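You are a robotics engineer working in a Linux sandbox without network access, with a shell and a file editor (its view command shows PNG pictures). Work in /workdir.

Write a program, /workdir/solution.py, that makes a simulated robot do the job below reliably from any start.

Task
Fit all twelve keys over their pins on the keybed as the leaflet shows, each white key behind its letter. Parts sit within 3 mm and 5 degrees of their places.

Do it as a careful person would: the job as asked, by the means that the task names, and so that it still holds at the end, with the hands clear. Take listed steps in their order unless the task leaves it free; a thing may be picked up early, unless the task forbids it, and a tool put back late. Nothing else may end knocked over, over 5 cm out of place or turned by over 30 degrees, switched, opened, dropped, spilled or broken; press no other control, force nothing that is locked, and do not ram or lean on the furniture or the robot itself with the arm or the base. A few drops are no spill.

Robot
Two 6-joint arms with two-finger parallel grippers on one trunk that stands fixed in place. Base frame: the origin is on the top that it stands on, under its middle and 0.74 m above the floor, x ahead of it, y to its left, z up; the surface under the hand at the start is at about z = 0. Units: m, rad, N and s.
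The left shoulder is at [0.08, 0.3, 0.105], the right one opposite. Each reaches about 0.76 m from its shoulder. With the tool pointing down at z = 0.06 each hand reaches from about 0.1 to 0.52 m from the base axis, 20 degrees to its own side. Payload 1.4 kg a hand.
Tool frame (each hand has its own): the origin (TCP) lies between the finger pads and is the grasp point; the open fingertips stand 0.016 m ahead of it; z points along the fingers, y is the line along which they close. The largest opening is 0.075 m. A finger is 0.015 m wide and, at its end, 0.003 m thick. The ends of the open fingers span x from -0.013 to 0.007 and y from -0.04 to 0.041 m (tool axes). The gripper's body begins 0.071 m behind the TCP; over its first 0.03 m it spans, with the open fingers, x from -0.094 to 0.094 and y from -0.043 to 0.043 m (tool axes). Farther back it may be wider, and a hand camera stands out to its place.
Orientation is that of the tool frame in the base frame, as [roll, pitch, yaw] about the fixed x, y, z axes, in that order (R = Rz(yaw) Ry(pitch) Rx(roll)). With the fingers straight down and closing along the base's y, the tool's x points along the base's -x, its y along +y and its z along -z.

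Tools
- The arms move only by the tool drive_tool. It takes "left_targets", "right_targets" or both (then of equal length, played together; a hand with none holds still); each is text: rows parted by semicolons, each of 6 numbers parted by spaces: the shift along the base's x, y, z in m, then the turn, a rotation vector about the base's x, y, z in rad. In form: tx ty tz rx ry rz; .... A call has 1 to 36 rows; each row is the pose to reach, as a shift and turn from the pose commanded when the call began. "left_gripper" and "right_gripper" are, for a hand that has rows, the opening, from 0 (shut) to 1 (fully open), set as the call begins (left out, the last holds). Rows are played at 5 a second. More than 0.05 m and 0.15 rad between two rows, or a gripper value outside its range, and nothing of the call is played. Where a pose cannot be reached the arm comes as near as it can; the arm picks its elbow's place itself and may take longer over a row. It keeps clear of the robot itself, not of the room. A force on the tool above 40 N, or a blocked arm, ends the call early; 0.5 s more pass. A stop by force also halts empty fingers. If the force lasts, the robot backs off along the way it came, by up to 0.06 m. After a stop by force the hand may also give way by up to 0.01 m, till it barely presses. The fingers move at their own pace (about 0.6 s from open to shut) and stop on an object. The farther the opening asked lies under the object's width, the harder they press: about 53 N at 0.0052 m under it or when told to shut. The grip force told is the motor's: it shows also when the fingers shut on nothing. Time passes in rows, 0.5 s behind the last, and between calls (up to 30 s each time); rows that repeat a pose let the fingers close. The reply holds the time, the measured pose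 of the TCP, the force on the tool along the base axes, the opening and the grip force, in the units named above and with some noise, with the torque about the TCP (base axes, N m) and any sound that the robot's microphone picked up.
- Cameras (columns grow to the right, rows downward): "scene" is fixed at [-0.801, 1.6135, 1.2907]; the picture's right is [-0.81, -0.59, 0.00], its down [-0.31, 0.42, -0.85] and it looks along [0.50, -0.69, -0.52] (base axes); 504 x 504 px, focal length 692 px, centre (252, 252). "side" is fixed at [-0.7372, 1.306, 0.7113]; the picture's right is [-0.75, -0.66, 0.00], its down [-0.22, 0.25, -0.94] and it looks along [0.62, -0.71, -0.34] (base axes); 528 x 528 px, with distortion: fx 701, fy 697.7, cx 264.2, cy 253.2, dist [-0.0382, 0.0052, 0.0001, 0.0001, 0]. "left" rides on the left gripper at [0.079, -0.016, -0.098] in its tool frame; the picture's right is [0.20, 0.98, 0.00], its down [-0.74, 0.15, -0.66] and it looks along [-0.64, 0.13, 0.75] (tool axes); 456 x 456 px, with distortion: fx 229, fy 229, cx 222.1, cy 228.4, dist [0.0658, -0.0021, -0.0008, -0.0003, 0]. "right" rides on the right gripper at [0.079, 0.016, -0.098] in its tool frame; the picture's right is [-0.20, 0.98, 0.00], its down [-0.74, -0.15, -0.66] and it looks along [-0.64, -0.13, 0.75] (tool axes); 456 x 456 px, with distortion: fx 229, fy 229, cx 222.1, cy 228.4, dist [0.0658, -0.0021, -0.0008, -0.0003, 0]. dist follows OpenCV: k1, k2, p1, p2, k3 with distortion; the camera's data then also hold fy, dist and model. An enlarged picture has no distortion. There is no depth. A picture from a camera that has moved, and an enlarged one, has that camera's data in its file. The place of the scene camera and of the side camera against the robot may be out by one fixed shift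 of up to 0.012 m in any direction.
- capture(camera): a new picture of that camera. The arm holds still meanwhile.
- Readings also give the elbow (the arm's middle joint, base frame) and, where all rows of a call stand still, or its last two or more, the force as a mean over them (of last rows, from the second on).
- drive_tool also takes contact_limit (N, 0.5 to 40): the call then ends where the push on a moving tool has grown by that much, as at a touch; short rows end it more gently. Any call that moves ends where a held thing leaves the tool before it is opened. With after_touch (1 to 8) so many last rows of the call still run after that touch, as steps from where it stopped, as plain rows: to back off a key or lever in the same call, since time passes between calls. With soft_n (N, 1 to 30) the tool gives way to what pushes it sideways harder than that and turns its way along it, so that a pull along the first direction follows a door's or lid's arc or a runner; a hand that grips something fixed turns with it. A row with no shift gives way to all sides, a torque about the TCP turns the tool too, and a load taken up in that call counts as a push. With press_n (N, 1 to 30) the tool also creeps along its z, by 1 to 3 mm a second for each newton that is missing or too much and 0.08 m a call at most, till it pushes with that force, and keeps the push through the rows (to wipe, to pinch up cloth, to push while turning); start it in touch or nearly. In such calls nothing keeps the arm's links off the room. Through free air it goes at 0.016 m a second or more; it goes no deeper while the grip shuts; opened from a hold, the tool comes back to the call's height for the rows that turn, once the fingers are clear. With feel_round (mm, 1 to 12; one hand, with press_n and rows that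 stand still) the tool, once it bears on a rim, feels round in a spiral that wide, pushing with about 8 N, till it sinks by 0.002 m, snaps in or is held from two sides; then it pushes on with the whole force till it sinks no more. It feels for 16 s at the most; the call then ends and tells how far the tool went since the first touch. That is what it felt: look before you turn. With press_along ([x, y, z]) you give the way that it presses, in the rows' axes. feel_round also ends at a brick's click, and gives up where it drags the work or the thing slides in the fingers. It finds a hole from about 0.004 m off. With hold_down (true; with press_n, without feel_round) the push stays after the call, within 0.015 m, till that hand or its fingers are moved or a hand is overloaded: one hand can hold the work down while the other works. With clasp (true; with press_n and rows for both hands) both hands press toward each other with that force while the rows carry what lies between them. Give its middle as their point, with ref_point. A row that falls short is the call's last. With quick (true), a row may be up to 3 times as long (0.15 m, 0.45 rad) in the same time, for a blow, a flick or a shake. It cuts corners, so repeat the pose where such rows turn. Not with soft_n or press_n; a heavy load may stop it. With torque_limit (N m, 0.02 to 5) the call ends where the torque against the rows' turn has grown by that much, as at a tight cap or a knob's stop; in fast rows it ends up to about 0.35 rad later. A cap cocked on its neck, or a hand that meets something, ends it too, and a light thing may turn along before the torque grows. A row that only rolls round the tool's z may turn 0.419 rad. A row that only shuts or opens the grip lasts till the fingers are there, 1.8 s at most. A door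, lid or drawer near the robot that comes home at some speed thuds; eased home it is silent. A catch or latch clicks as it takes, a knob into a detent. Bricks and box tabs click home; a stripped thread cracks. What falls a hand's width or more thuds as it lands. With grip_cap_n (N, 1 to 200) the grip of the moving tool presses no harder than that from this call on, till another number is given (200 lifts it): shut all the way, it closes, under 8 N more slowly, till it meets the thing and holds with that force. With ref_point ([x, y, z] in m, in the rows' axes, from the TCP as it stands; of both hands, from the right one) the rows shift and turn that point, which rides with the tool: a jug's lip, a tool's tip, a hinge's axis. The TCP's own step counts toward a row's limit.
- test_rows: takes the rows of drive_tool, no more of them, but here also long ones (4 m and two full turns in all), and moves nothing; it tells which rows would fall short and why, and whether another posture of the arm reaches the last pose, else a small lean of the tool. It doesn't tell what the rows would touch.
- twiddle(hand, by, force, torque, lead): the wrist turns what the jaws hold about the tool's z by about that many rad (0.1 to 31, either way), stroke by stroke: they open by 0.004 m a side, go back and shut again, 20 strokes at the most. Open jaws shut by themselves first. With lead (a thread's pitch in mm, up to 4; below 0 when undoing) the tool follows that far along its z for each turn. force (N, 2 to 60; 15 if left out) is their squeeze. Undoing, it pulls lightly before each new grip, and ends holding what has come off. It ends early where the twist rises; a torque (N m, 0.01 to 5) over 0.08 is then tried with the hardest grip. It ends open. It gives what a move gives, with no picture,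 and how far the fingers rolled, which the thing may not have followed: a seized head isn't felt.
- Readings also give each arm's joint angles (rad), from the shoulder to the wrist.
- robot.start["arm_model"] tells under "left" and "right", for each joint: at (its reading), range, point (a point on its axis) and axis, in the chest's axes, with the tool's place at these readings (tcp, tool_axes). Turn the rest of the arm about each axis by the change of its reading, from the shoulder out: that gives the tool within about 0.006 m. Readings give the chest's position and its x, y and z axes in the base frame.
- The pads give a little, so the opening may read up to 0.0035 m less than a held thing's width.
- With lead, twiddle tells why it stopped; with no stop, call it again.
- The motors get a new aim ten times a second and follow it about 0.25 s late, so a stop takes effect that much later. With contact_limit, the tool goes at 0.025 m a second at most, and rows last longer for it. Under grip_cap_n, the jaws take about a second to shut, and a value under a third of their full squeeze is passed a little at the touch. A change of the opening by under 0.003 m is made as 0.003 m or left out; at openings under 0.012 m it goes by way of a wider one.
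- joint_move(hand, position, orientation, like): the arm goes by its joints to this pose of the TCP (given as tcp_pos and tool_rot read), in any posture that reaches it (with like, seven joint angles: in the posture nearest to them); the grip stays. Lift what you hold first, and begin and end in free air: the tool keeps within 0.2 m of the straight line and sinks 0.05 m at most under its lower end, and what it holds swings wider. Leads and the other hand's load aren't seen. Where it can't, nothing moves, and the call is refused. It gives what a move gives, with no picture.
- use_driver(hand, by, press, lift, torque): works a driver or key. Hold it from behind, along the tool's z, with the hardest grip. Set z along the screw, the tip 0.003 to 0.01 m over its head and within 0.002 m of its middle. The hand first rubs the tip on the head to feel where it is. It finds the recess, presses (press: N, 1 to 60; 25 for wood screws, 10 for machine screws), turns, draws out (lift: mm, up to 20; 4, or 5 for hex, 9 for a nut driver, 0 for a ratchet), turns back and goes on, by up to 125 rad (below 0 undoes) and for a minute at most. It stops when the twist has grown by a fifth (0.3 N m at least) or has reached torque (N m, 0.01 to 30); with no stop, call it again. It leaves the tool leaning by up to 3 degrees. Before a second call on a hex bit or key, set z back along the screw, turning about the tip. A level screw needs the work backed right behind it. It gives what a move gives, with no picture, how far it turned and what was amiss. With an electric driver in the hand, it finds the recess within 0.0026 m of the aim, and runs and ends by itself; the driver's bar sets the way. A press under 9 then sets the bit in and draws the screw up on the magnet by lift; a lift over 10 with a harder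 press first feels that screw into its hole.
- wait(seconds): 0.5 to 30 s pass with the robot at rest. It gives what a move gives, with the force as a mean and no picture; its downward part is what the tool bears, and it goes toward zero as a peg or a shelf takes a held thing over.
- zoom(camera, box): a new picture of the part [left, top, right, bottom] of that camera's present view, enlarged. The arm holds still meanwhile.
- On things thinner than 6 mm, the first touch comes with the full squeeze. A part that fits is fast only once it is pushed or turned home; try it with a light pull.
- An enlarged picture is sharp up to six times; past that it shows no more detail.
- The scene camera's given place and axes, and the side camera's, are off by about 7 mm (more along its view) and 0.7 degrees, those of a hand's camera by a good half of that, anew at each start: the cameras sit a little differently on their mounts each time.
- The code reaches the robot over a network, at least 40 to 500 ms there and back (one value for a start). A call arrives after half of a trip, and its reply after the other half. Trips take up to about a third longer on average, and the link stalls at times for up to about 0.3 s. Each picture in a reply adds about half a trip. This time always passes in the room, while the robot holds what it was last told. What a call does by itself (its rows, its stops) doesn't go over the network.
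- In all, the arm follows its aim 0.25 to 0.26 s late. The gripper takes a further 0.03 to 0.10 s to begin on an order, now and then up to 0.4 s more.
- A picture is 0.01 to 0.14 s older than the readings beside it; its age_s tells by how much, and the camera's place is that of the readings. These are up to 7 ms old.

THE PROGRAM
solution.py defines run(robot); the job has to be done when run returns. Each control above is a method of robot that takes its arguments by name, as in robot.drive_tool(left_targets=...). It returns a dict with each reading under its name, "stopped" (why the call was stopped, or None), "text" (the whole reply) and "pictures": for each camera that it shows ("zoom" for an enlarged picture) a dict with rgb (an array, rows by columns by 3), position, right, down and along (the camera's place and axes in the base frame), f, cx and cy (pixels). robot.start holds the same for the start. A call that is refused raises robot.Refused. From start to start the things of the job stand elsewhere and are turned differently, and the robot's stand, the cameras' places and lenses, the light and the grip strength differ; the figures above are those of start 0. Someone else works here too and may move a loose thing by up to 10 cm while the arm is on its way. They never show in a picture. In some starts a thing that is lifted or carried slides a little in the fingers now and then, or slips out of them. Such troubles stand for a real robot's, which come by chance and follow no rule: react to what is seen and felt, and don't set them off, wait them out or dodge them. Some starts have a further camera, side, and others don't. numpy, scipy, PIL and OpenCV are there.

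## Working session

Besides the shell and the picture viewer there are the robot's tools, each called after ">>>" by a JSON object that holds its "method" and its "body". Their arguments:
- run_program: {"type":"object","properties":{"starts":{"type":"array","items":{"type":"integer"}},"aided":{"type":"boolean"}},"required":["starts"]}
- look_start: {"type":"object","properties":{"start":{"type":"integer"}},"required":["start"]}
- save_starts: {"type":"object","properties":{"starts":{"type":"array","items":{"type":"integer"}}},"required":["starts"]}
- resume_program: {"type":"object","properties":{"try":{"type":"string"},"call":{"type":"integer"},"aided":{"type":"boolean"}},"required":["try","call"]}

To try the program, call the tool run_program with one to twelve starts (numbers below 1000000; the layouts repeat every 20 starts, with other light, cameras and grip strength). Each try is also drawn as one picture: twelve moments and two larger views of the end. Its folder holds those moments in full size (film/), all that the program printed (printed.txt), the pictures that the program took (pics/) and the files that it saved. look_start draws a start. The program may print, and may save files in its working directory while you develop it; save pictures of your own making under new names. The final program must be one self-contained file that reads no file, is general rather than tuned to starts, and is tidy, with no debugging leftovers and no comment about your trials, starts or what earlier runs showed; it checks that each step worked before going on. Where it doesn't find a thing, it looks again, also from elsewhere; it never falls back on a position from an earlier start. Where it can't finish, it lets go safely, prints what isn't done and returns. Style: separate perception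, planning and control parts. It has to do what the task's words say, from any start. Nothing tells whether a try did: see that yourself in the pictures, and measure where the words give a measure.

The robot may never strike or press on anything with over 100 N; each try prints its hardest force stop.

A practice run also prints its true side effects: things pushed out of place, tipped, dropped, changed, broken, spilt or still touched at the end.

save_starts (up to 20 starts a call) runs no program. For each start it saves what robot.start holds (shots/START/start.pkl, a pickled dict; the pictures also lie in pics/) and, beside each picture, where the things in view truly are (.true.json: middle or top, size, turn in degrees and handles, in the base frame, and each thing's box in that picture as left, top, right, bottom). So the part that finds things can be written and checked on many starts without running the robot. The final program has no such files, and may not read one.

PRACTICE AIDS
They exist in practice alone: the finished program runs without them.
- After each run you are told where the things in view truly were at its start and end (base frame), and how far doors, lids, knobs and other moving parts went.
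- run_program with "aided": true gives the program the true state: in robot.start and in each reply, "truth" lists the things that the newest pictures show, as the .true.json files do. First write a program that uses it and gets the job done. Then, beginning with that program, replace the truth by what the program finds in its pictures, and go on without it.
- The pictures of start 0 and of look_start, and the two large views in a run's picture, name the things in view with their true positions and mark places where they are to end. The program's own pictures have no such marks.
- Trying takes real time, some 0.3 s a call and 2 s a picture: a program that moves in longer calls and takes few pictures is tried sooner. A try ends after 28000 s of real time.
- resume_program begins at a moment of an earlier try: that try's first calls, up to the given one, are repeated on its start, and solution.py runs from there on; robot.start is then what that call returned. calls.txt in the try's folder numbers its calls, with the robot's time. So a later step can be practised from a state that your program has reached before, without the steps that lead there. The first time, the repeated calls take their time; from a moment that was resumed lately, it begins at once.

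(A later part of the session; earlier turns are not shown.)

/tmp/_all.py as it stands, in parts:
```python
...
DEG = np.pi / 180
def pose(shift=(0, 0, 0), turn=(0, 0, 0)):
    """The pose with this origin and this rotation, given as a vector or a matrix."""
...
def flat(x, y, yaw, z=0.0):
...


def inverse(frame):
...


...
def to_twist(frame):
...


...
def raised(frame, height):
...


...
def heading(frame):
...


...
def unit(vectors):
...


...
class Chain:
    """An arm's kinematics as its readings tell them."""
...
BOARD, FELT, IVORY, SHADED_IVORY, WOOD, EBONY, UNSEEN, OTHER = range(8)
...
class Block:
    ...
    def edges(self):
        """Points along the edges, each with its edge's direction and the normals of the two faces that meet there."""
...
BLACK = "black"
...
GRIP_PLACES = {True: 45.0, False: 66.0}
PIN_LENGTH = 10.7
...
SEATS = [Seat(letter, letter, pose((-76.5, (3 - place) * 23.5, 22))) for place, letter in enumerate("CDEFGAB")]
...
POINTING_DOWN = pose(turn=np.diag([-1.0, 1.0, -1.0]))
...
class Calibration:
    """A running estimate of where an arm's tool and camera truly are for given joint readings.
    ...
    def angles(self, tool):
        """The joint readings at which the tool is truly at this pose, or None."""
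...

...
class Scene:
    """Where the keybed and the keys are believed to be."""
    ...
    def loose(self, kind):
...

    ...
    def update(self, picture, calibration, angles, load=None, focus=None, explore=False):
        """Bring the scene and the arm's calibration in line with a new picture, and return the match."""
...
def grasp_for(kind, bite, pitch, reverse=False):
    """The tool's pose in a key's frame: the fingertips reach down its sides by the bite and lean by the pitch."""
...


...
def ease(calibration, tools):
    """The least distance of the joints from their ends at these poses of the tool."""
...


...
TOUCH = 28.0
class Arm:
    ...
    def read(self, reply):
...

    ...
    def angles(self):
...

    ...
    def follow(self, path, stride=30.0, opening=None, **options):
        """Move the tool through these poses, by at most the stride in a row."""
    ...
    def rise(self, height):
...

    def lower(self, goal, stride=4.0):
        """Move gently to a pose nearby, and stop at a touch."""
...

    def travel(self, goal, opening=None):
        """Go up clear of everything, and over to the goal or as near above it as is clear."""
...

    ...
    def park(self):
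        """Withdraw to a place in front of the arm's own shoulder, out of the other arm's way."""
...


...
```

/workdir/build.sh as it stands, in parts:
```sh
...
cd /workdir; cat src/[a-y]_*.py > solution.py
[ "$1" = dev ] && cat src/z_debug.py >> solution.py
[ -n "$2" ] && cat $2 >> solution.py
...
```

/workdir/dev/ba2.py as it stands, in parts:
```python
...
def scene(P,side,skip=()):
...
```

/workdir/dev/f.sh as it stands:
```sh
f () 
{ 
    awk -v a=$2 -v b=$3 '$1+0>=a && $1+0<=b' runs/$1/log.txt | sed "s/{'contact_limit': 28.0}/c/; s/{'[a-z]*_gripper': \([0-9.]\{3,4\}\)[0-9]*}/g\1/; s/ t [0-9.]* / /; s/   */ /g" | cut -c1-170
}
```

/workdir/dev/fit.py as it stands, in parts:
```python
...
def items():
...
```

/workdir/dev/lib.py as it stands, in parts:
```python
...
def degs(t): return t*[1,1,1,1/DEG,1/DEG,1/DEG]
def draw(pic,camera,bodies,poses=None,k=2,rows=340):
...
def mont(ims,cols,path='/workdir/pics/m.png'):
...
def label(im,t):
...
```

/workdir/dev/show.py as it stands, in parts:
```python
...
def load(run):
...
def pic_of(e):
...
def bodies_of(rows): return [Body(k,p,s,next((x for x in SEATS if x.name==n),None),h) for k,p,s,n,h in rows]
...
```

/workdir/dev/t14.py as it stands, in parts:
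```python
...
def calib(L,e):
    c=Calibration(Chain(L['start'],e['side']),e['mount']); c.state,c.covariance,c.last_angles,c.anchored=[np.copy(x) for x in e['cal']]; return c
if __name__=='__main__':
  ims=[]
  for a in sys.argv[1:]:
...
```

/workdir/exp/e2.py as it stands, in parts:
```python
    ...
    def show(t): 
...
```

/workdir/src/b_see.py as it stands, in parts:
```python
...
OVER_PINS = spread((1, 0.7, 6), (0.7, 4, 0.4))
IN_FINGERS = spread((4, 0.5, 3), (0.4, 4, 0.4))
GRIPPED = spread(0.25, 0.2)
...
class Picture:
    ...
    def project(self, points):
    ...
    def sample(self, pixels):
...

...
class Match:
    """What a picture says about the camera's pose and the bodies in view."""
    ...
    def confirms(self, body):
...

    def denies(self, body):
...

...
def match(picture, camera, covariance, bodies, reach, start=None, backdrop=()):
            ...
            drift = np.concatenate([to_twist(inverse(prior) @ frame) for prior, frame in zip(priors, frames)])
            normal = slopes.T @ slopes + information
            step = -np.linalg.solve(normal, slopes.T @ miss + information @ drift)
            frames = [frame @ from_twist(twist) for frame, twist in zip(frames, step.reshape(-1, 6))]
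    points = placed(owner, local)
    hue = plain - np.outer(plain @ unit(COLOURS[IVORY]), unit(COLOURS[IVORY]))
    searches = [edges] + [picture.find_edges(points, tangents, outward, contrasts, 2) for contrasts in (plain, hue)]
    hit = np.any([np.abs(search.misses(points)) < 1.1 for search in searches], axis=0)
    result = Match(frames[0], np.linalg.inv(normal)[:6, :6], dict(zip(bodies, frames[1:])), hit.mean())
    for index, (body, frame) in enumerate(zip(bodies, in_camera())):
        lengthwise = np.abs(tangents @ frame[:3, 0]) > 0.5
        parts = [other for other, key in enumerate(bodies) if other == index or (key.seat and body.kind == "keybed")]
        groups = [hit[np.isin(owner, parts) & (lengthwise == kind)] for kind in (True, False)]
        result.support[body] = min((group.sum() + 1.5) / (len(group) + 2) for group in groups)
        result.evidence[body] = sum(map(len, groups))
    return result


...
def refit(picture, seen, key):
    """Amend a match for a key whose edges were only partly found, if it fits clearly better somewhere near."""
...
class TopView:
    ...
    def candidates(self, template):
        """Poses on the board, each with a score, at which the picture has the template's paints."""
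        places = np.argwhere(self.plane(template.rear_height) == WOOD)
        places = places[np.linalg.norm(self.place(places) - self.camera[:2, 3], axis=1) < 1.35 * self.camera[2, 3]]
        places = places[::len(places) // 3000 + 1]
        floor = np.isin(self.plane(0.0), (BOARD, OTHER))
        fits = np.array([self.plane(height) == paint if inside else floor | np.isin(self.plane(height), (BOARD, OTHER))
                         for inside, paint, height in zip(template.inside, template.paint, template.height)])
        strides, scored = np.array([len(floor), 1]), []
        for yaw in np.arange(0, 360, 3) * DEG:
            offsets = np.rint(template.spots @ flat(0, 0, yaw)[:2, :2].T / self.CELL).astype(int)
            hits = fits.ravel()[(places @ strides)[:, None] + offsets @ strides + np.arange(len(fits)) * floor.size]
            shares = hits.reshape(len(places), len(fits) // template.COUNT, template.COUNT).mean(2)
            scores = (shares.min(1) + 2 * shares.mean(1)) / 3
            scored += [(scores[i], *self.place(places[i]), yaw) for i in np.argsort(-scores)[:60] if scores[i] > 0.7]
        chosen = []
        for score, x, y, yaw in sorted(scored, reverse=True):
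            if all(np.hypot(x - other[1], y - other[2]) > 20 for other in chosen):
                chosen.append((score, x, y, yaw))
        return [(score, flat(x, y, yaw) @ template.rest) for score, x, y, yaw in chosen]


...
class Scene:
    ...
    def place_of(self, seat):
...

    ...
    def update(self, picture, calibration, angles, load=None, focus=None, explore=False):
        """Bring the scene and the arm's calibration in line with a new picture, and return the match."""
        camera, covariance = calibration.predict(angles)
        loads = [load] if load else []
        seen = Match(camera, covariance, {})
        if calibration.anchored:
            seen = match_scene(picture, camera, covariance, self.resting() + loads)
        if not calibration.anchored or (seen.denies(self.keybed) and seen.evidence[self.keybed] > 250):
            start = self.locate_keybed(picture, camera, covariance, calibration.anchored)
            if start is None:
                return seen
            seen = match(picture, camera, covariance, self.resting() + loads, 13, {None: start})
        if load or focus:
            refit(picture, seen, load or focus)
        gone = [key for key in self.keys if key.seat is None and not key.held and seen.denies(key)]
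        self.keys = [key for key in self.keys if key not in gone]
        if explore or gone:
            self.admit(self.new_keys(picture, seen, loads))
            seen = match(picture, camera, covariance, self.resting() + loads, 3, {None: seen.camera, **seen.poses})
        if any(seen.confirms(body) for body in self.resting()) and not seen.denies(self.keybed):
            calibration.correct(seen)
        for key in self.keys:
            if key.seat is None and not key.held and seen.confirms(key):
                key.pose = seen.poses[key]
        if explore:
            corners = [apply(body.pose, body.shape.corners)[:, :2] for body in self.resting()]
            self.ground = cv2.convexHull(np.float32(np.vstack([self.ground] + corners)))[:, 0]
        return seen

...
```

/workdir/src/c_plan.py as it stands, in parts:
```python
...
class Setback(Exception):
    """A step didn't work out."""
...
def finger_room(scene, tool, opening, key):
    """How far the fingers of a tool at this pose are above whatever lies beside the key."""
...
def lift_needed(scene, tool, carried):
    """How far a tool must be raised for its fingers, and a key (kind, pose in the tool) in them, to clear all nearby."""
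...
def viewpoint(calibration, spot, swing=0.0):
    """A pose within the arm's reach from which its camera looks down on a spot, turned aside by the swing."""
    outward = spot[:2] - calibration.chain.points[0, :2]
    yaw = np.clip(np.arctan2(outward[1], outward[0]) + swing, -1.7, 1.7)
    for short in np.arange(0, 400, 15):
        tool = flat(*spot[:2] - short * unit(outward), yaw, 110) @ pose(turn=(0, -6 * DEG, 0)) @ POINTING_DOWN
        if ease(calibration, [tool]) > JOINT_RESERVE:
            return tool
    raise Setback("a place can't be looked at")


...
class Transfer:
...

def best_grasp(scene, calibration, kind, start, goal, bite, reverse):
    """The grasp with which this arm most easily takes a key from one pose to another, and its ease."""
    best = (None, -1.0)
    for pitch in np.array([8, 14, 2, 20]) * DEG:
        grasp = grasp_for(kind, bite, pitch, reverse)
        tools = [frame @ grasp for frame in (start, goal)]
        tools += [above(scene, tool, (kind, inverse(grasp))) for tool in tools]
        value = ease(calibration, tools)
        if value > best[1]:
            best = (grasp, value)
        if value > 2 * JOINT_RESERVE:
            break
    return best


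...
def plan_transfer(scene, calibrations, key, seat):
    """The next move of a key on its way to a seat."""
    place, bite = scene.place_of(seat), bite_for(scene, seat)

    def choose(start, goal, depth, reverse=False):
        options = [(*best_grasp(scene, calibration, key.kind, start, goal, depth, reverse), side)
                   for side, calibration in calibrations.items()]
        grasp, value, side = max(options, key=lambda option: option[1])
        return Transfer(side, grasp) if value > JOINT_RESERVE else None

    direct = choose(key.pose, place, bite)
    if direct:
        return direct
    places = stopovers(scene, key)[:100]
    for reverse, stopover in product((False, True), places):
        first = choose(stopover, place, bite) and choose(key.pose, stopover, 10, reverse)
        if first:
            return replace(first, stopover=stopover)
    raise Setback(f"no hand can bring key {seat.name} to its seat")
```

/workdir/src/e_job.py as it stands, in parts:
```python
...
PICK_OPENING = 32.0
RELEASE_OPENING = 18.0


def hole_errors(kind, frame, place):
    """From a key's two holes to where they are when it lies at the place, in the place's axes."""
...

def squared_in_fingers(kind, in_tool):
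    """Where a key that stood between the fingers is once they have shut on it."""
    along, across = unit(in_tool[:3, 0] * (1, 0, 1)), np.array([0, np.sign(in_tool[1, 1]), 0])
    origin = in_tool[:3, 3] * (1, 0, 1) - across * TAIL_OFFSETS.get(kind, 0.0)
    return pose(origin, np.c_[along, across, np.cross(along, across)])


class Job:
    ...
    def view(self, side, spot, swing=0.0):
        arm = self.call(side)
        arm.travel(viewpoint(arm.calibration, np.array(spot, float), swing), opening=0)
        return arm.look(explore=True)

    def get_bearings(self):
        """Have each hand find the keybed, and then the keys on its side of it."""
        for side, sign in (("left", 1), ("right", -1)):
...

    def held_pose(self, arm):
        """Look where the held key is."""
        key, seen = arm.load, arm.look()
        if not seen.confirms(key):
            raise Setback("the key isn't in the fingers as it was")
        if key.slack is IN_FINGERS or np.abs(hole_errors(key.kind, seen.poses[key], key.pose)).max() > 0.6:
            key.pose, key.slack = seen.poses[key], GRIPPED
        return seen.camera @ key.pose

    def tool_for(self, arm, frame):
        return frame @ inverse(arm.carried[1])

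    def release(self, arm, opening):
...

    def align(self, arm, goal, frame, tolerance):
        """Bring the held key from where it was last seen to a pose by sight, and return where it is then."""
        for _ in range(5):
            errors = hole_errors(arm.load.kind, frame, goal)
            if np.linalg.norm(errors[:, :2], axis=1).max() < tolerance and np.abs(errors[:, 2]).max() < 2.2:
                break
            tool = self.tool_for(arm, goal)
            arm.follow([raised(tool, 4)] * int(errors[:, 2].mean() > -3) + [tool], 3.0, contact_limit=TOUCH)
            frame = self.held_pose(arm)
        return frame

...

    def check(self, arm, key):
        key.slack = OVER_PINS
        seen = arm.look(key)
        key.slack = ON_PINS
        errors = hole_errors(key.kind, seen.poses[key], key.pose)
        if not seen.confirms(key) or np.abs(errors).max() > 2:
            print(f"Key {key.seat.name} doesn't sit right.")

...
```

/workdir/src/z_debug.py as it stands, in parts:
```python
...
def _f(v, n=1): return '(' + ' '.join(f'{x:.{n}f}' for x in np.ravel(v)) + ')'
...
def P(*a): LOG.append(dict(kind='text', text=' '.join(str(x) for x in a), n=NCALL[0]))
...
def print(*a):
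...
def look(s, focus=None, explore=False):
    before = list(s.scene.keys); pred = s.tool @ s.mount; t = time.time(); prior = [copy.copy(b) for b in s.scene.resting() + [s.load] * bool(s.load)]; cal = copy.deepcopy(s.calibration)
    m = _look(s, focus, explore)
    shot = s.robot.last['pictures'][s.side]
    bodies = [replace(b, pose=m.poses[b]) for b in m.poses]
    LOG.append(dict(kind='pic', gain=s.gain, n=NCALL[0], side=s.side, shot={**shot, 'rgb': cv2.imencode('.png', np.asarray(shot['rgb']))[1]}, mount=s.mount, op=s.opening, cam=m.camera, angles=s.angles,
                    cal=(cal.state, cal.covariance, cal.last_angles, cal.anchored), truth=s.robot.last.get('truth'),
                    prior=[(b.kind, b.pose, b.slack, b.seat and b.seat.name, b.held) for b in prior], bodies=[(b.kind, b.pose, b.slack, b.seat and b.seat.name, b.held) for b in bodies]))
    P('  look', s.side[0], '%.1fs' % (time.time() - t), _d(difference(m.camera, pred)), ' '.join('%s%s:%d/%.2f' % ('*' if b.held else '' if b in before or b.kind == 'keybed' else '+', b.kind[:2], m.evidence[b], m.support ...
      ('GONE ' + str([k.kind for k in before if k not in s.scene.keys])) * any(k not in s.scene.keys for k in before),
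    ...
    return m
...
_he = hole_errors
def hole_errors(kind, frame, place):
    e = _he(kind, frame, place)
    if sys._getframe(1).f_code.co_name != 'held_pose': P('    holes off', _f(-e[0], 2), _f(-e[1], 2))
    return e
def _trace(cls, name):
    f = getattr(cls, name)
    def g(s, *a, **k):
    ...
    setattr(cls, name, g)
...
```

```bash
cd /workdir; cat > dev/snap.py <<'EOF'
exec(open('/workdir/dev/show.py').read().split("if __name__")[0])
def restore(run,n=10**6):
    L=load(run); s=[e for e in L['log'] if e['kind']=='snap' and e['n']<=n][-1]
    sc=Scene(); B=bodies_of(s['bodies']); sc.keybed=B[0]; sc.keys=B[1:]; sc.ground=s['ground']; C={}
    for k,a in s['arms'].items():
        C[k]=Calibration(Chain(L['start'],k),a['mount']); vars(C[k]).update(a['cal'])
    return sc,C,s
EOF
cat > dev/t15.py <<'EOF'
exec(open('dev/snap.py').read())
sc,C,s=restore('013_start0'); key=sc.loose(BLACK)[0]; print(key.centre,heading(key.pose)/DEG); c=C['right']; print(c.state[:3],c.state[3:9]/DEG); print(c.chain.limits)
for gp in (20,45,70):
  GRIP_PLACES[True]=gp
  for pitch in (-10,8,20,30,40):
    t=key.pose@grasp_for(BLACK,10,pitch*DEG); a=c.angles(t)
    print(gp,pitch,a,[round(ease(c,[raised(t,h)]),2) for h in (0,5,20,42)],'left',round(ease(C['left'],[t]),2))
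EOF
python dev/t15.py
```

```text
Traceback (most recent call last):
  File "/workdir/dev/t15.py", line 2, in <module>
    sc,C,s=restore('013_start0'); key=sc.loose(BLACK)[0]; print(key.centre,heading(key.pose)/DEG); c=C['right']; print(c.state[:3],c.state[3:9]/DEG); print(c.chain.limits)
                                      ~~~~~~~~~~~~~~~^^^
IndexError: list index out of range
```

```bash
cd /workdir; source dev/f.sh; f 013_start0 398 420 | cut -c1-200 | grep -v PRINT | grep -v RECOVER; f 013_start0 13 19 | grep look;  f 013_start1 13 19 | grep look; sed -i "s/key=sc.loose(BLACK)\[0\]/key=[b for b in bodies_of([e for e in load('013_start0')['log'] if e['kind']=='pic'][-1]['bodies']) if b.kind==BLACK and not b.seat][0]/" dev/t15.py; python dev/t15.py
```

```text
 398 look l 1.6s (-0.1 -0.3 1.7 -0.2 0.1 -0.2) ke:132/0.73 
 398 VIEW left [268.89253583 360.91942355 0. ] 0.0
 399 drive l 6 (-99.7 -0.1 -0.4 0.3 -0.0 5.2) g0.0 F (1 -1 0) op 0.0 
 400 look l 1.6s (-1.3 0.1 0.6 0.0 -0.1 -0.2) ke:175/0.87 
 400 VIEW left [468.89149144 361.56576361 0. ] 0.0
 401 drive l 11 (184.9 0.8 -0.1 0.1 0.1 -7.6) g0.0 F (-4 -1 -2) op 0.0 
 402 look l 2.2s (2.3 0.9 -0.6 0.1 0.2 0.3) ke:61/0.62 
 402 VIEW right [ 370.44322979 -118.75489988 0. ] 0.0
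 403 drive l 9 (-145.8 -32.4 15.3 -0.7 5.9 -9.0) F (2 1 0) op 0.0 
 404 drive r 13 (62.4 202.3 -16.1 1.4 -5.7 30.3) g0.0 F (-2 -1 -2) op 0.0 
 405 look r 2.6s (2.3 0.7 1.6 0.3 0.1 -0.3) ke:535/0.95 A:104/0.97 bl:21/0.88 B:130/0.93 
 405 VIEW right [ 270.44375199 -119.07806991 0. ] 0.0
 406 drive r 7 (-101.2 -2.5 -2.8 -0.3 -0.0 10.8) g0.0 F (2 1 1) op 0.0 
 407 look r 1.8s (-1.0 0.6 -1.3 -0.1 -0.0 -0.1) ke:459/0.98 A:54/0.92 B:98/0.81 
 407 VIEW right [ 470.4427076 -118.43172985 0. ] 0.0
 408 drive r 8 (129.1 -25.8 1.2 0.0 -0.1 -16.8) g0.0 F (-2 -1 -2) op 0.0 
 409 look r 2.3s (-0.7 0.6 1.5 0.4 0.2 0.1) ke:320/0.90 A:41/0.97 B:66/0.91 
 409 VIEW left [369.21518367 261.24311577 0. ] 0.0
 410 drive r 12 (-92.9 -175.3 13.6 -1.3 6.0 -24.2) F (2 1 -0) op 0.0 
 411 drive l 6 (57.8 -66.8 -15.0 -0.2 -5.8 -7.3) g0.0 F (-2 1 -1) op 0.0 
 412 look l 1.8s (-1.2 1.2 1.1 0.0 -0.1 -0.1) ke:700/0.93 bl:25/0.58 bl:52/0.78 E:26/0.89 C:139/0.81 bl:76/0.88 bl:22/0.90 D:50/0.98 F:36/0.96 
 412 VIEW left [269.21570586 260.91994574 0. ] 0.0
 413 drive l 6 (-98.2 -2.7 -1.1 0.1 -0.0 -3.2) g0.0 F (3 -0 0) op 0.0 
 414 look l 1.7s (-0.5 -0.4 -0.2 -0.0 0.0 -0.1) ke:482/0.94 bl:21/0.85 C:84/0.93 bl:21/0.86 B:47/0.83 D:28/0.92 F:23/0.81 
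 414 VIEW left [469.21466147 261.56628581 0. ] 0.0
 415 drive l 11 (185.5 3.1 1.1 0.0 -0.1 5.3) g0.0 F (-3 -0 -3) op 0.0 
 416 look l 2.1s (-0.2 -0.9 0.5 -0.0 0.0 0.0) ke:368/0.95 bl:34/0.97 C:66/0.88 bl:46/0.95 D:25/0.96 
 416 VIEW right [370.12005976 -18.75542208 0. ] 0.0
 417 drive l 9 (-143.0 66.5 13.3 0.1 5.9 5.5) F (2 -1 1) op 0.0 
 418 drive r 16 (31.2 269.3 -14.5 2.0 -5.8 42.3) g0.0 F (-4 -2 -1) op 0.0 
 419 look r 3.3s (0.7 0.1 -0.5 -0.4 -0.1 -0.3) ke:686/0.89 bl:45/0.87 A:102/0.97 E:49/0.94 C:31/0.97 B:96/0.64 bl:22/0.83 F:21/0.90 +bl:142/0.98 
 420 drive r 16 (-31.8 -267.0 16.1 -1.5 5.8 -41.8) F (-1 0 -0) op 0.0 
 14 look r 2.8s (0.4 0.6 1.7 0.4 0.1 0.3) ke:378/0.91 bl:80/0.87 +B:223/0.99 +bl:105/0.99 +D:196/0.99 
 16 look r 2.3s (0.2 1.6 0.1 0.1 -0.1 -0.0) ke:269/0.87 bl:126/0.84 B:58/0.98 D:181/0.97 +F:199/0.99 
 18 look r 2.5s (1.1 -0.3 0.7 0.1 0.2 -0.0) ke:210/0.88 bl:112/0.87 D:119/0.98 F:205/0.99 
 14 look r 2.8s (2.1 -0.6 1.9 0.3 0.1 0.3) ke:285/0.83 +B:217/0.95 +D:206/0.99 +bl:105/0.93 
 16 look r 2.2s (-0.4 -0.3 -0.5 0.3 -0.1 0.0) ke:211/0.83 D:213/0.95 +F:194/0.99 +bl:126/0.94 
 18 look r 2.4s (0.9 -0.3 0.5 -0.0 -0.1 -0.0) ke:138/0.77 F:215/0.99 bl:103/0.97 
[ 493.56 -101.97   15.83] 90.3887652710595
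[-17.75  -3.41  -8.42] [ 0.19  0.57 -0.4  -3.56  0.64  1.24]
[[-2.58  3.02]
 [-1.54  2.06]
 [ 0.03  3.05]
 [-1.54  1.54]
 [ 0.03  3.11]
 [-2.06  2.06]]
20 -10 None [-1.0, -1.0, -1.0, -1.0] left -1.0
20 8 [ 0.39  0.96  0.71  1.49  1.43 -1.2 ] [np.float64(0.05), np.float64(0.02), np.float64(-0.07), -1.0] left -1.0
20 20 [ 0.32  0.83  0.93  1.33  1.23 -1.26] [np.float64(0.2), np.float64(0.18), np.float64(0.12), np.float64(0.0)] left -1.0
20 30 [ 0.25  0.77  1.06  1.23  1.05 -1.31] [np.float64(0.3), np.float64(0.28), np.float64(0.22), np.float64(0.12)] left -1.0
20 40 [ 0.18  0.74  1.16  1.16  0.88 -1.36] [np.float64(0.38), np.float64(0.36), np.float64(0.3), np.float64(0.21)] left -1.0
45 -10 None [-1.0, -1.0, -1.0, -1.0] left -1.0
45 8 [ 0.44  1.06  0.51  1.57  1.43 -1.15] [np.float64(-0.04), np.float64(-0.08), -1.0, -1.0] left -1.0
45 20 [ 0.36  0.88  0.85  1.35  1.23 -1.21] [np.float64(0.19), np.float64(0.16), np.float64(0.09), np.float64(-0.04)] left -1.0
45 30 [ 0.3   0.79  1.02  1.22  1.06 -1.25] [np.float64(0.31), np.float64(0.29), np.float64(0.23), np.float64(0.13)] left -1.0
45 40 [ 0.24  0.75  1.15  1.12  0.88 -1.29] [np.float64(0.42), np.float64(0.4), np.float64(0.34), np.float64(0.25)] left -1.0
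70 -10 None [-1.0, -1.0, -1.0, -1.0] left -1.0
70 8 None [-1.0, -1.0, -1.0, -1.0] left -1.0
70 20 [ 0.41  0.94  0.74  1.38  1.24 -1.16] [np.float64(0.15), np.float64(0.13), np.float64(0.04), -1.0] left -1.0
70 30 [ 0.35  0.83  0.96  1.22  1.07 -1.19] [np.float64(0.31), np.float64(0.29), np.float64(0.23), np.float64(0.12)] left -1.0
70 40 [ 0.29  0.76  1.12  1.09  0.9  -1.23] [np.float64(0.45), np.float64(0.43), np.float64(0.37), np.float64(0.28)] left -1.0
```

```bash
cd /workdir; python - <<'EOF'
import json,glob
for s in range(20):
    T={}
    for f in glob.glob(f'/workdir/shots/{s}/pics/*.true.json'):
        for t in json.load(open(f))['things']:
            if 'leaflet' in t['name']: T[t['name']]=(t['centre'],t['yaw'],t['size'])
    print(s,T) if s<4 or T and T['keybed leaflet'][0]!=[0.63,0.07,0.133] else 0
EOF
K=1.35 python dev/show.py 013_start0 18 409 419
```

```text
0 {'keybed leaflet': ([0.636, 0.131, 0.133], -89.0, [0.42, 0.193, 0.265])}
1 {'keybed leaflet': ([0.63, 0.098, 0.133], -90.0, [0.42, 0.193, 0.265])}
2 {'keybed leaflet': ([0.63, 0.07, 0.133], -90.0, [0.42, 0.193, 0.265])}
3 {'keybed leaflet': ([0.63, 0.07, 0.133], -90.0, [0.42, 0.193, 0.265])}
```

View /workdir/pics/m.png

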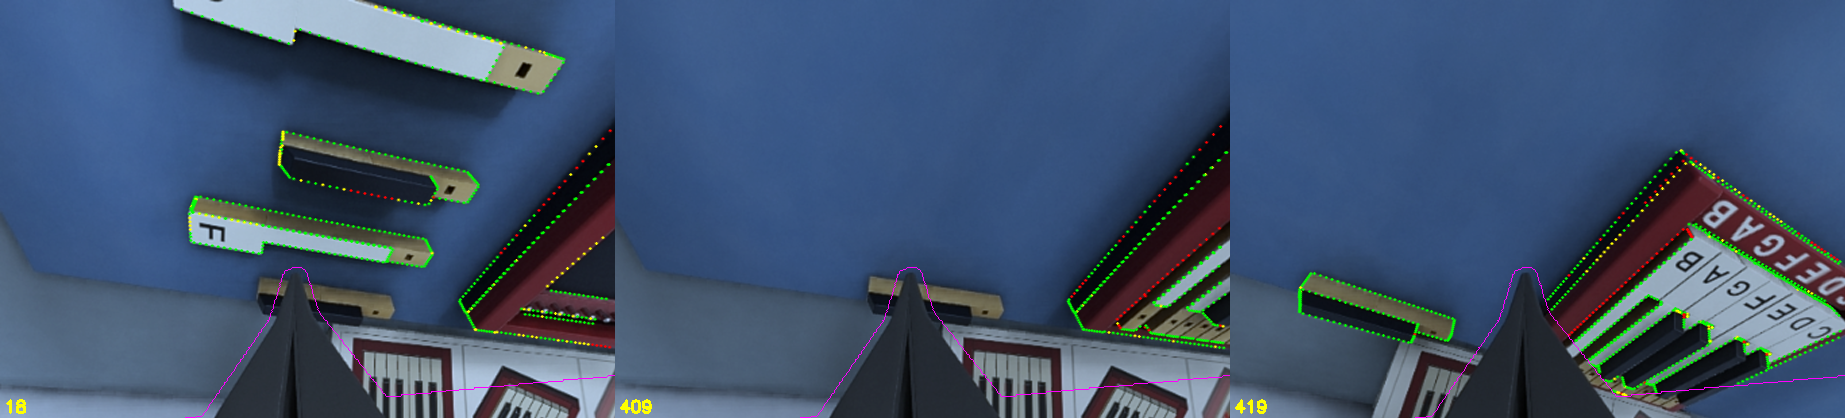

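```bash
cd /workdir; python - <<'EOF'
s=open('src/b_see.py').read()
s=s.replace('''    result = Match(frames[0], np.linalg.inv(normal)[:6, :6], dict(zip(bodies, frames[1:])), hit.mean())
''','''    # An edge that is missing in deep shade tells nothing.
    sides = picture.project(points)[:, None] + edges.across[:, None] * np.array([[-2], [2]])
    told = hit | (picture.sample(sides).max((1, 2)) > 75)
    result = Match(frames[0], np.linalg.inv(normal)[:6, :6], dict(zip(bodies, frames[1:])), hit.sum() / (told.sum() + 1))
''')
s=s.replace("groups = [hit[np.isin(owner, parts) & (lengthwise == kind)]","groups = [hit[told & np.isin(owner, parts) & (lengthwise == kind)]")
s=s.replace('''        if load or focus:
            refit(picture, seen, load or focus)
''','''        if focus:
            refit(picture, seen, focus)
''')
s=s.replace('''        floor = np.isin(self.plane(0.0), (BOARD, OTHER))
        fits = np.array([self.plane(height) == paint if inside else floor | np.isin(self.plane(height), (BOARD, OTHER))
                         for inside, paint, height in zip(template.inside, template.paint, template.height)])
''','''        floor = np.isin(self.plane(0.0), (BOARD, OTHER))
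        planes = [self.plane(height) for height in template.height]
        fits = np.array([plane == paint if inside else floor | np.isin(plane, (BOARD, OTHER))
                         for inside, paint, plane in zip(template.inside, template.paint, planes)])
        fits = np.maximum(np.uint8(fits) * 2, np.equal(planes, UNSEEN))
''')
s=s.replace("template.COUNT, template.COUNT).mean(2)\n","template.COUNT, template.COUNT).mean(2) / 2\n")
open('src/b_see.py','w').write(s)

s=open('src/c_plan.py').read()
s=s.replace('''    for short in np.arange(0, 400, 15):
        tool = flat(*spot[:2] - short * unit(outward), yaw, 110) @ pose(turn=(0, -6 * DEG, 0)) @ POINTING_DOWN
''','''    for short, pitch in product(np.arange(0, 400, 20), (6, 14, 22)):
        tool = flat(*spot[:2] - short * unit(outward), yaw, 110) @ pose(turn=(0, -pitch * DEG, 0)) @ POINTING_DOWN
''')
s=s.replace('''def best_grasp(scene, calibration, kind, start, goal, bite, reverse):''','''def best_grasp(scene, calibration, kind, start, goal, bite, reverse, pitches):''')
s=s.replace("for pitch in np.array([8, 14, 2, 20]) * DEG:","for pitch in np.array(pitches) * DEG:")
s=s.replace("def choose(start, goal, depth, reverse=False):","def choose(start, goal, depth, reverse=False, pitches=(8, 14, 2, 20)):").replace("depth, reverse), side)","depth, reverse, pitches), side)")
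s=s.replace("choose(key.pose, stopover, 10, reverse)","choose(key.pose, stopover, 10, reverse, (8, 14, 2, 20, 26, 32))")
open('src/c_plan.py','w').write(s)

s=open('src/e_job.py').read()
a=s.index("    def held_pose"); b=s.index("    def tool_for")
s=s[:a]+'''    def held_pose(self, arm, in_the_open=True):
        """Look where the held key is. Only in the open is enough of it seen to tell whether it has slid."""
        key = arm.load
        seen = arm.look(key if in_the_open else None)
        if seen.denies(key) or (in_the_open and not seen.confirms(key)):
            raise Setback("the key isn't in the fingers as it was")
        slid = np.abs(hole_errors(key.kind, seen.poses[key], key.pose)).max() > 0.6
        if in_the_open and (slid or key.slack is IN_FINGERS):
            key.pose, key.slack = seen.poses[key], GRIPPED
        return seen.camera @ key.pose

'''+s[b:]
a=s.index("    def align"); b=s.index("    def check")
s=s[:a]+'''    def align(self, arm, place, height, frame):
        """Bring the held key by sight from where it was last seen to this height over a place; tell where it gets."""
        goal = raised(place, height)
        for turn in range(5):
            errors = hole_errors(arm.load.kind, frame, goal)
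            if (np.abs(errors) < np.array([1.1, 0.8, 2.2]) + 0.1 * turn).all() or (turn > 1 and errors[:, 2].max() < -3):
                break
            tool = self.tool_for(arm, goal)
            arm.follow([raised(tool, 4)] * int(errors[:, 2].mean() > -3) + [tool], 3.0, contact_limit=TOUCH)
            frame = self.held_pose(arm, height >= HOVER)
        return frame

    def insert(self, arm, seat):
        kind, place = seat.kind, self.scene.place_of(seat)
        arm.travel(self.tool_for(arm, place))
        for shift in (0, 0, 1.5, -1.5):
            aim = place @ pose((shift, sidestep(self.scene, seat), 0))
            frame = self.align(arm, aim, HOVER, self.held_pose(arm))
            frame = self.align(arm, aim, PIN_LENGTH + 3, frame)
            if height_over(kind, frame, place) < PIN_LENGTH + 7:
                seated = self.tool_for(arm, aim)
                arm.lower(raised(seated, max(0.0, -finger_room(self.scene, seated, RELEASE_OPENING, None)) - 2), 2.5)
                frame = self.held_pose(arm, False)
            if height_over(kind, frame, place) < PIN_LENGTH - 2:
                key = self.release(arm, RELEASE_OPENING)
                key.pose, key.slack, key.seat = place, OVER_PINS, seat
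                arm.rise(lift_needed(self.scene, arm.tool, None))
                return self.check(arm, key)
            arm.rise(HOVER + 8 - height_over(kind, frame, place))
            arm.load.slack = IN_FINGERS
        raise Setback("the key doesn't go over its pins")

'''+s[b:]
s=s.replace('''RELEASE_OPENING = 18.0
''','''RELEASE_OPENING = 18.0
HOVER = 23.0
''')
s=s.replace('''def squared_in_fingers''','''def height_over(kind, frame, place):
    return -hole_errors(kind, frame, place)[:, 2].min()


def sidestep(scene, seat):
    """How far to aim beside a white key's place, to keep off the neighbour that is already there."""
    gaps = [seat.pose[1, 3] - key.seat.pose[1, 3] for key in scene.keys if key.seat and BLACK not in (key.kind, seat.kind)]
    return 0.4 * sum(np.sign(gap) for gap in gaps if abs(gap) < 25)


def squared_in_fingers''')
s=s.replace('''                arm.look(explore=True)
                arm.park()
''','''                arm.look(explore=True)
                self.view(arm.side, arm.tool[:3, 3])
                arm.park()
''')
open('src/e_job.py','w').write(s)
s=open('src/z_debug.py').read()
s=s.replace("if sys._getframe(1).f_code.co_name != 'held_pose':","if sys._getframe(1).f_code.co_name not in ('held_pose', 'height_over'):")
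s=s.replace("def _trace(cls","""_hp = Job.held_pose
def held_pose(s, arm, *a):
    before, tight = arm.load.pose, arm.load.slack is GRIPPED; f = _hp(s, arm, *a); d = _he(arm.load.kind, before, arm.load.pose)
    if np.abs(d).max() > (1.5 if tight else 4.5): print('slid' if tight else 'gripped', arm.load.kind, _f(d))
    near = min(SEATS, key=lambda x: np.linalg.norm(s.scene.place_of(x)[:3, 3] - f[:3, 3])); e = -_he(arm.load.kind, f, s.scene.place_of(near))
    if np.abs(e[:, :2]).max() < 10: P('    at', _f(e[0], 1), _f(e[1], 1))
    return f
Job.held_pose = held_pose
def _trace(cls""").replace("not in ('held_pose', 'height_over')","== 'check'")
open('src/z_debug.py','w').write(s)
EOF
cat > dev/ins.py <<'EOF'
# one entry per insertion: calls, and for each push the errors before and after it
import sys,re
for r in sys.argv[1:]:
    L=open(f'/workdir/runs/{r}/log.txt').read().split('\n'); out=[]; cur=None
    for i,l in enumerate(L):
        w=l.split()
        if len(w)<2: continue
        if w[1]=='INSERT': cur=dict(name=w[2][0]+':'+w[3]+('#' if len(w)>4 else ''),n=int(w[0]),ends=[],last=None)
        if cur and w[1]=='at':
            v=[float(x) for x in re.findall(r'-?\d+\.\d+',l)]; nxt=L[i+1].split()[1]
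            if cur['last'] and (nxt=='RELEASE' or (nxt=='drive' and 'contact' not in L[i+1])): cur['ends'].append('[%+.1f %+.1f>%+.1f %+.1f z%.0f]'%(cur['last'][0],cur['last'][1],v[0],v[1],max(v[2],v[5])))
            cur['last']=v
        if cur and w[1] in('CHECK','RECOVER'): out.append((len(cur['ends'])!=1 or int(w[0])-cur['n']>22,'%s@%d %d%s'%(cur['name'],cur['n'],int(w[0])-cur['n'],''.join(cur['ends'])))); cur=None
    print(r,len(out),' '.join(t for odd,t in out if odd))
EOF
cat > dev/t16.py <<'EOF'
# replay logged looks through Scene.update
exec(open('dev/t14.py').read().split("if __name__=='__main__':\n  ims")[0])
def replay(a,focus=None,explore=False,slack=None):
    r,n=a.split(':'); L=load(r); e=[x for x in L['log'] if x['kind']=='pic' and x['n']==int(n)][0]
    B=bodies_of(e['prior']); sc=Scene(); sc.keybed=B[0]; sc.keys=B[1:]; held=next((b for b in B if b.held),None); p=pic_of(e)
    f=held if focus=='held' else next((b for b in B if b.seat and b.slack[2,2]>4),None) if focus else None
    t=time.time(); m=sc.update(p,calib(L,e),e['angles'],held,f,explore)
    print(a,'%.1fs %.2f'%(time.time()-t,m.overall),' '.join('%s%s:%d/%.2f'%('' if b in B else '+',b.kind[:2],m.evidence[b],m.support[b]) for b in m.support if m.evidence[b]>15), hole_errors(f.kind,f.pose,m.poses[f]).ravel() if f else '')
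    return label(draw(p,m.camera,list(m.poses),m.poses,k=1.35),a)
if __name__=='__main__':
    mont([replay(a,os.environ.get('FOCUS'),bool(os.environ.get('EXPLORE'))) for a in sys.argv[1:]],3)
EOF
FOCUS=1 python dev/t16.py 013_start1:396 013_start1:313 013_start9:360 013_start9:359 2>&1 | tail -5; EXPLORE=1 python dev/t16.py 013_start0:18 013_start0:409 013_start0:16 013_start0:7;  python dev/t16.py 013_start1:351 013_start1:393; python - <<'EOF'
exec(open('/workdir/dev/snap.py').read())
sc,C,s=restore('013_start0'); key=[b for b in bodies_of([e for e in load('013_start0')['log'] if e['kind']=='pic'][-1]['bodies']) if b.kind==BLACK and not b.seat][0]; sc.keys.append(key)
t=time.time(); tr=plan_transfer(sc,C,key,SEATS[-1]); print(tr.side,degs(to_twist(tr.grasp@inverse(POINTING_DOWN))),tr.stopover[:2,3],time.time()-t)
EOF
```

```text
          ~~~~~~^^^^^^^^^^^^^^^^^^^^^^^^^^^^^^^^^^^^^^^^^^^^^^^^^^^^^^^^^^^
  File "/workdir/dev/t16.py", line 4, in replay
    r,n=a.split(':'); L=load(r); e=[x for x in L['log'] if x['kind']=='pic' and x['n']==int(n)][0]
                                   ~~~~~~~~~~~~~~~~~~~~~~~~~~~~~~~~~~~~~~~~~~~~~~~~~~~~~~~~~~~~^^^
IndexError: list index out of range
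013_start0:18 1.1s 1.00 ke:197/0.99 bl:105/0.99 D:119/0.98 F:205/0.99 
013_start0:409 1.4s 1.00 ke:299/1.00 A:41/0.97 B:65/0.97 bl:16/0.75 
013_start0:16 1.5s 1.00 ke:252/1.00 bl:113/0.99 B:58/0.98 D:181/0.97 +F:199/0.99 
013_start0:7 1.6s 1.00 ke:92/0.98 bl:43/0.97 A:209/0.99 +C:206/0.99 +bl:105/0.99 
013_start1:351 0.5s 0.92 ke:597/0.88 bl:39/0.41 A:54/0.95 E:58/0.64 bl:58/0.65 G:49/0.85 B:56/0.81 D:25/0.85 bl:57/0.98 F:35/0.91 bl:51/0.95 bl:31/0.86 
013_start1:393 0.5s 0.94 ke:510/0.93 bl:34/0.92 A:47/0.93 E:49/0.91 bl:52/0.54 G:50/0.97 B:59/0.95 bl:50/0.76 F:26/0.92 bl:54/0.94 bl:25/0.96 
right [ 41.1    0.    38.08   0.   -32.     0.  ] [192.36 -79.33] 4.376786947250366
```

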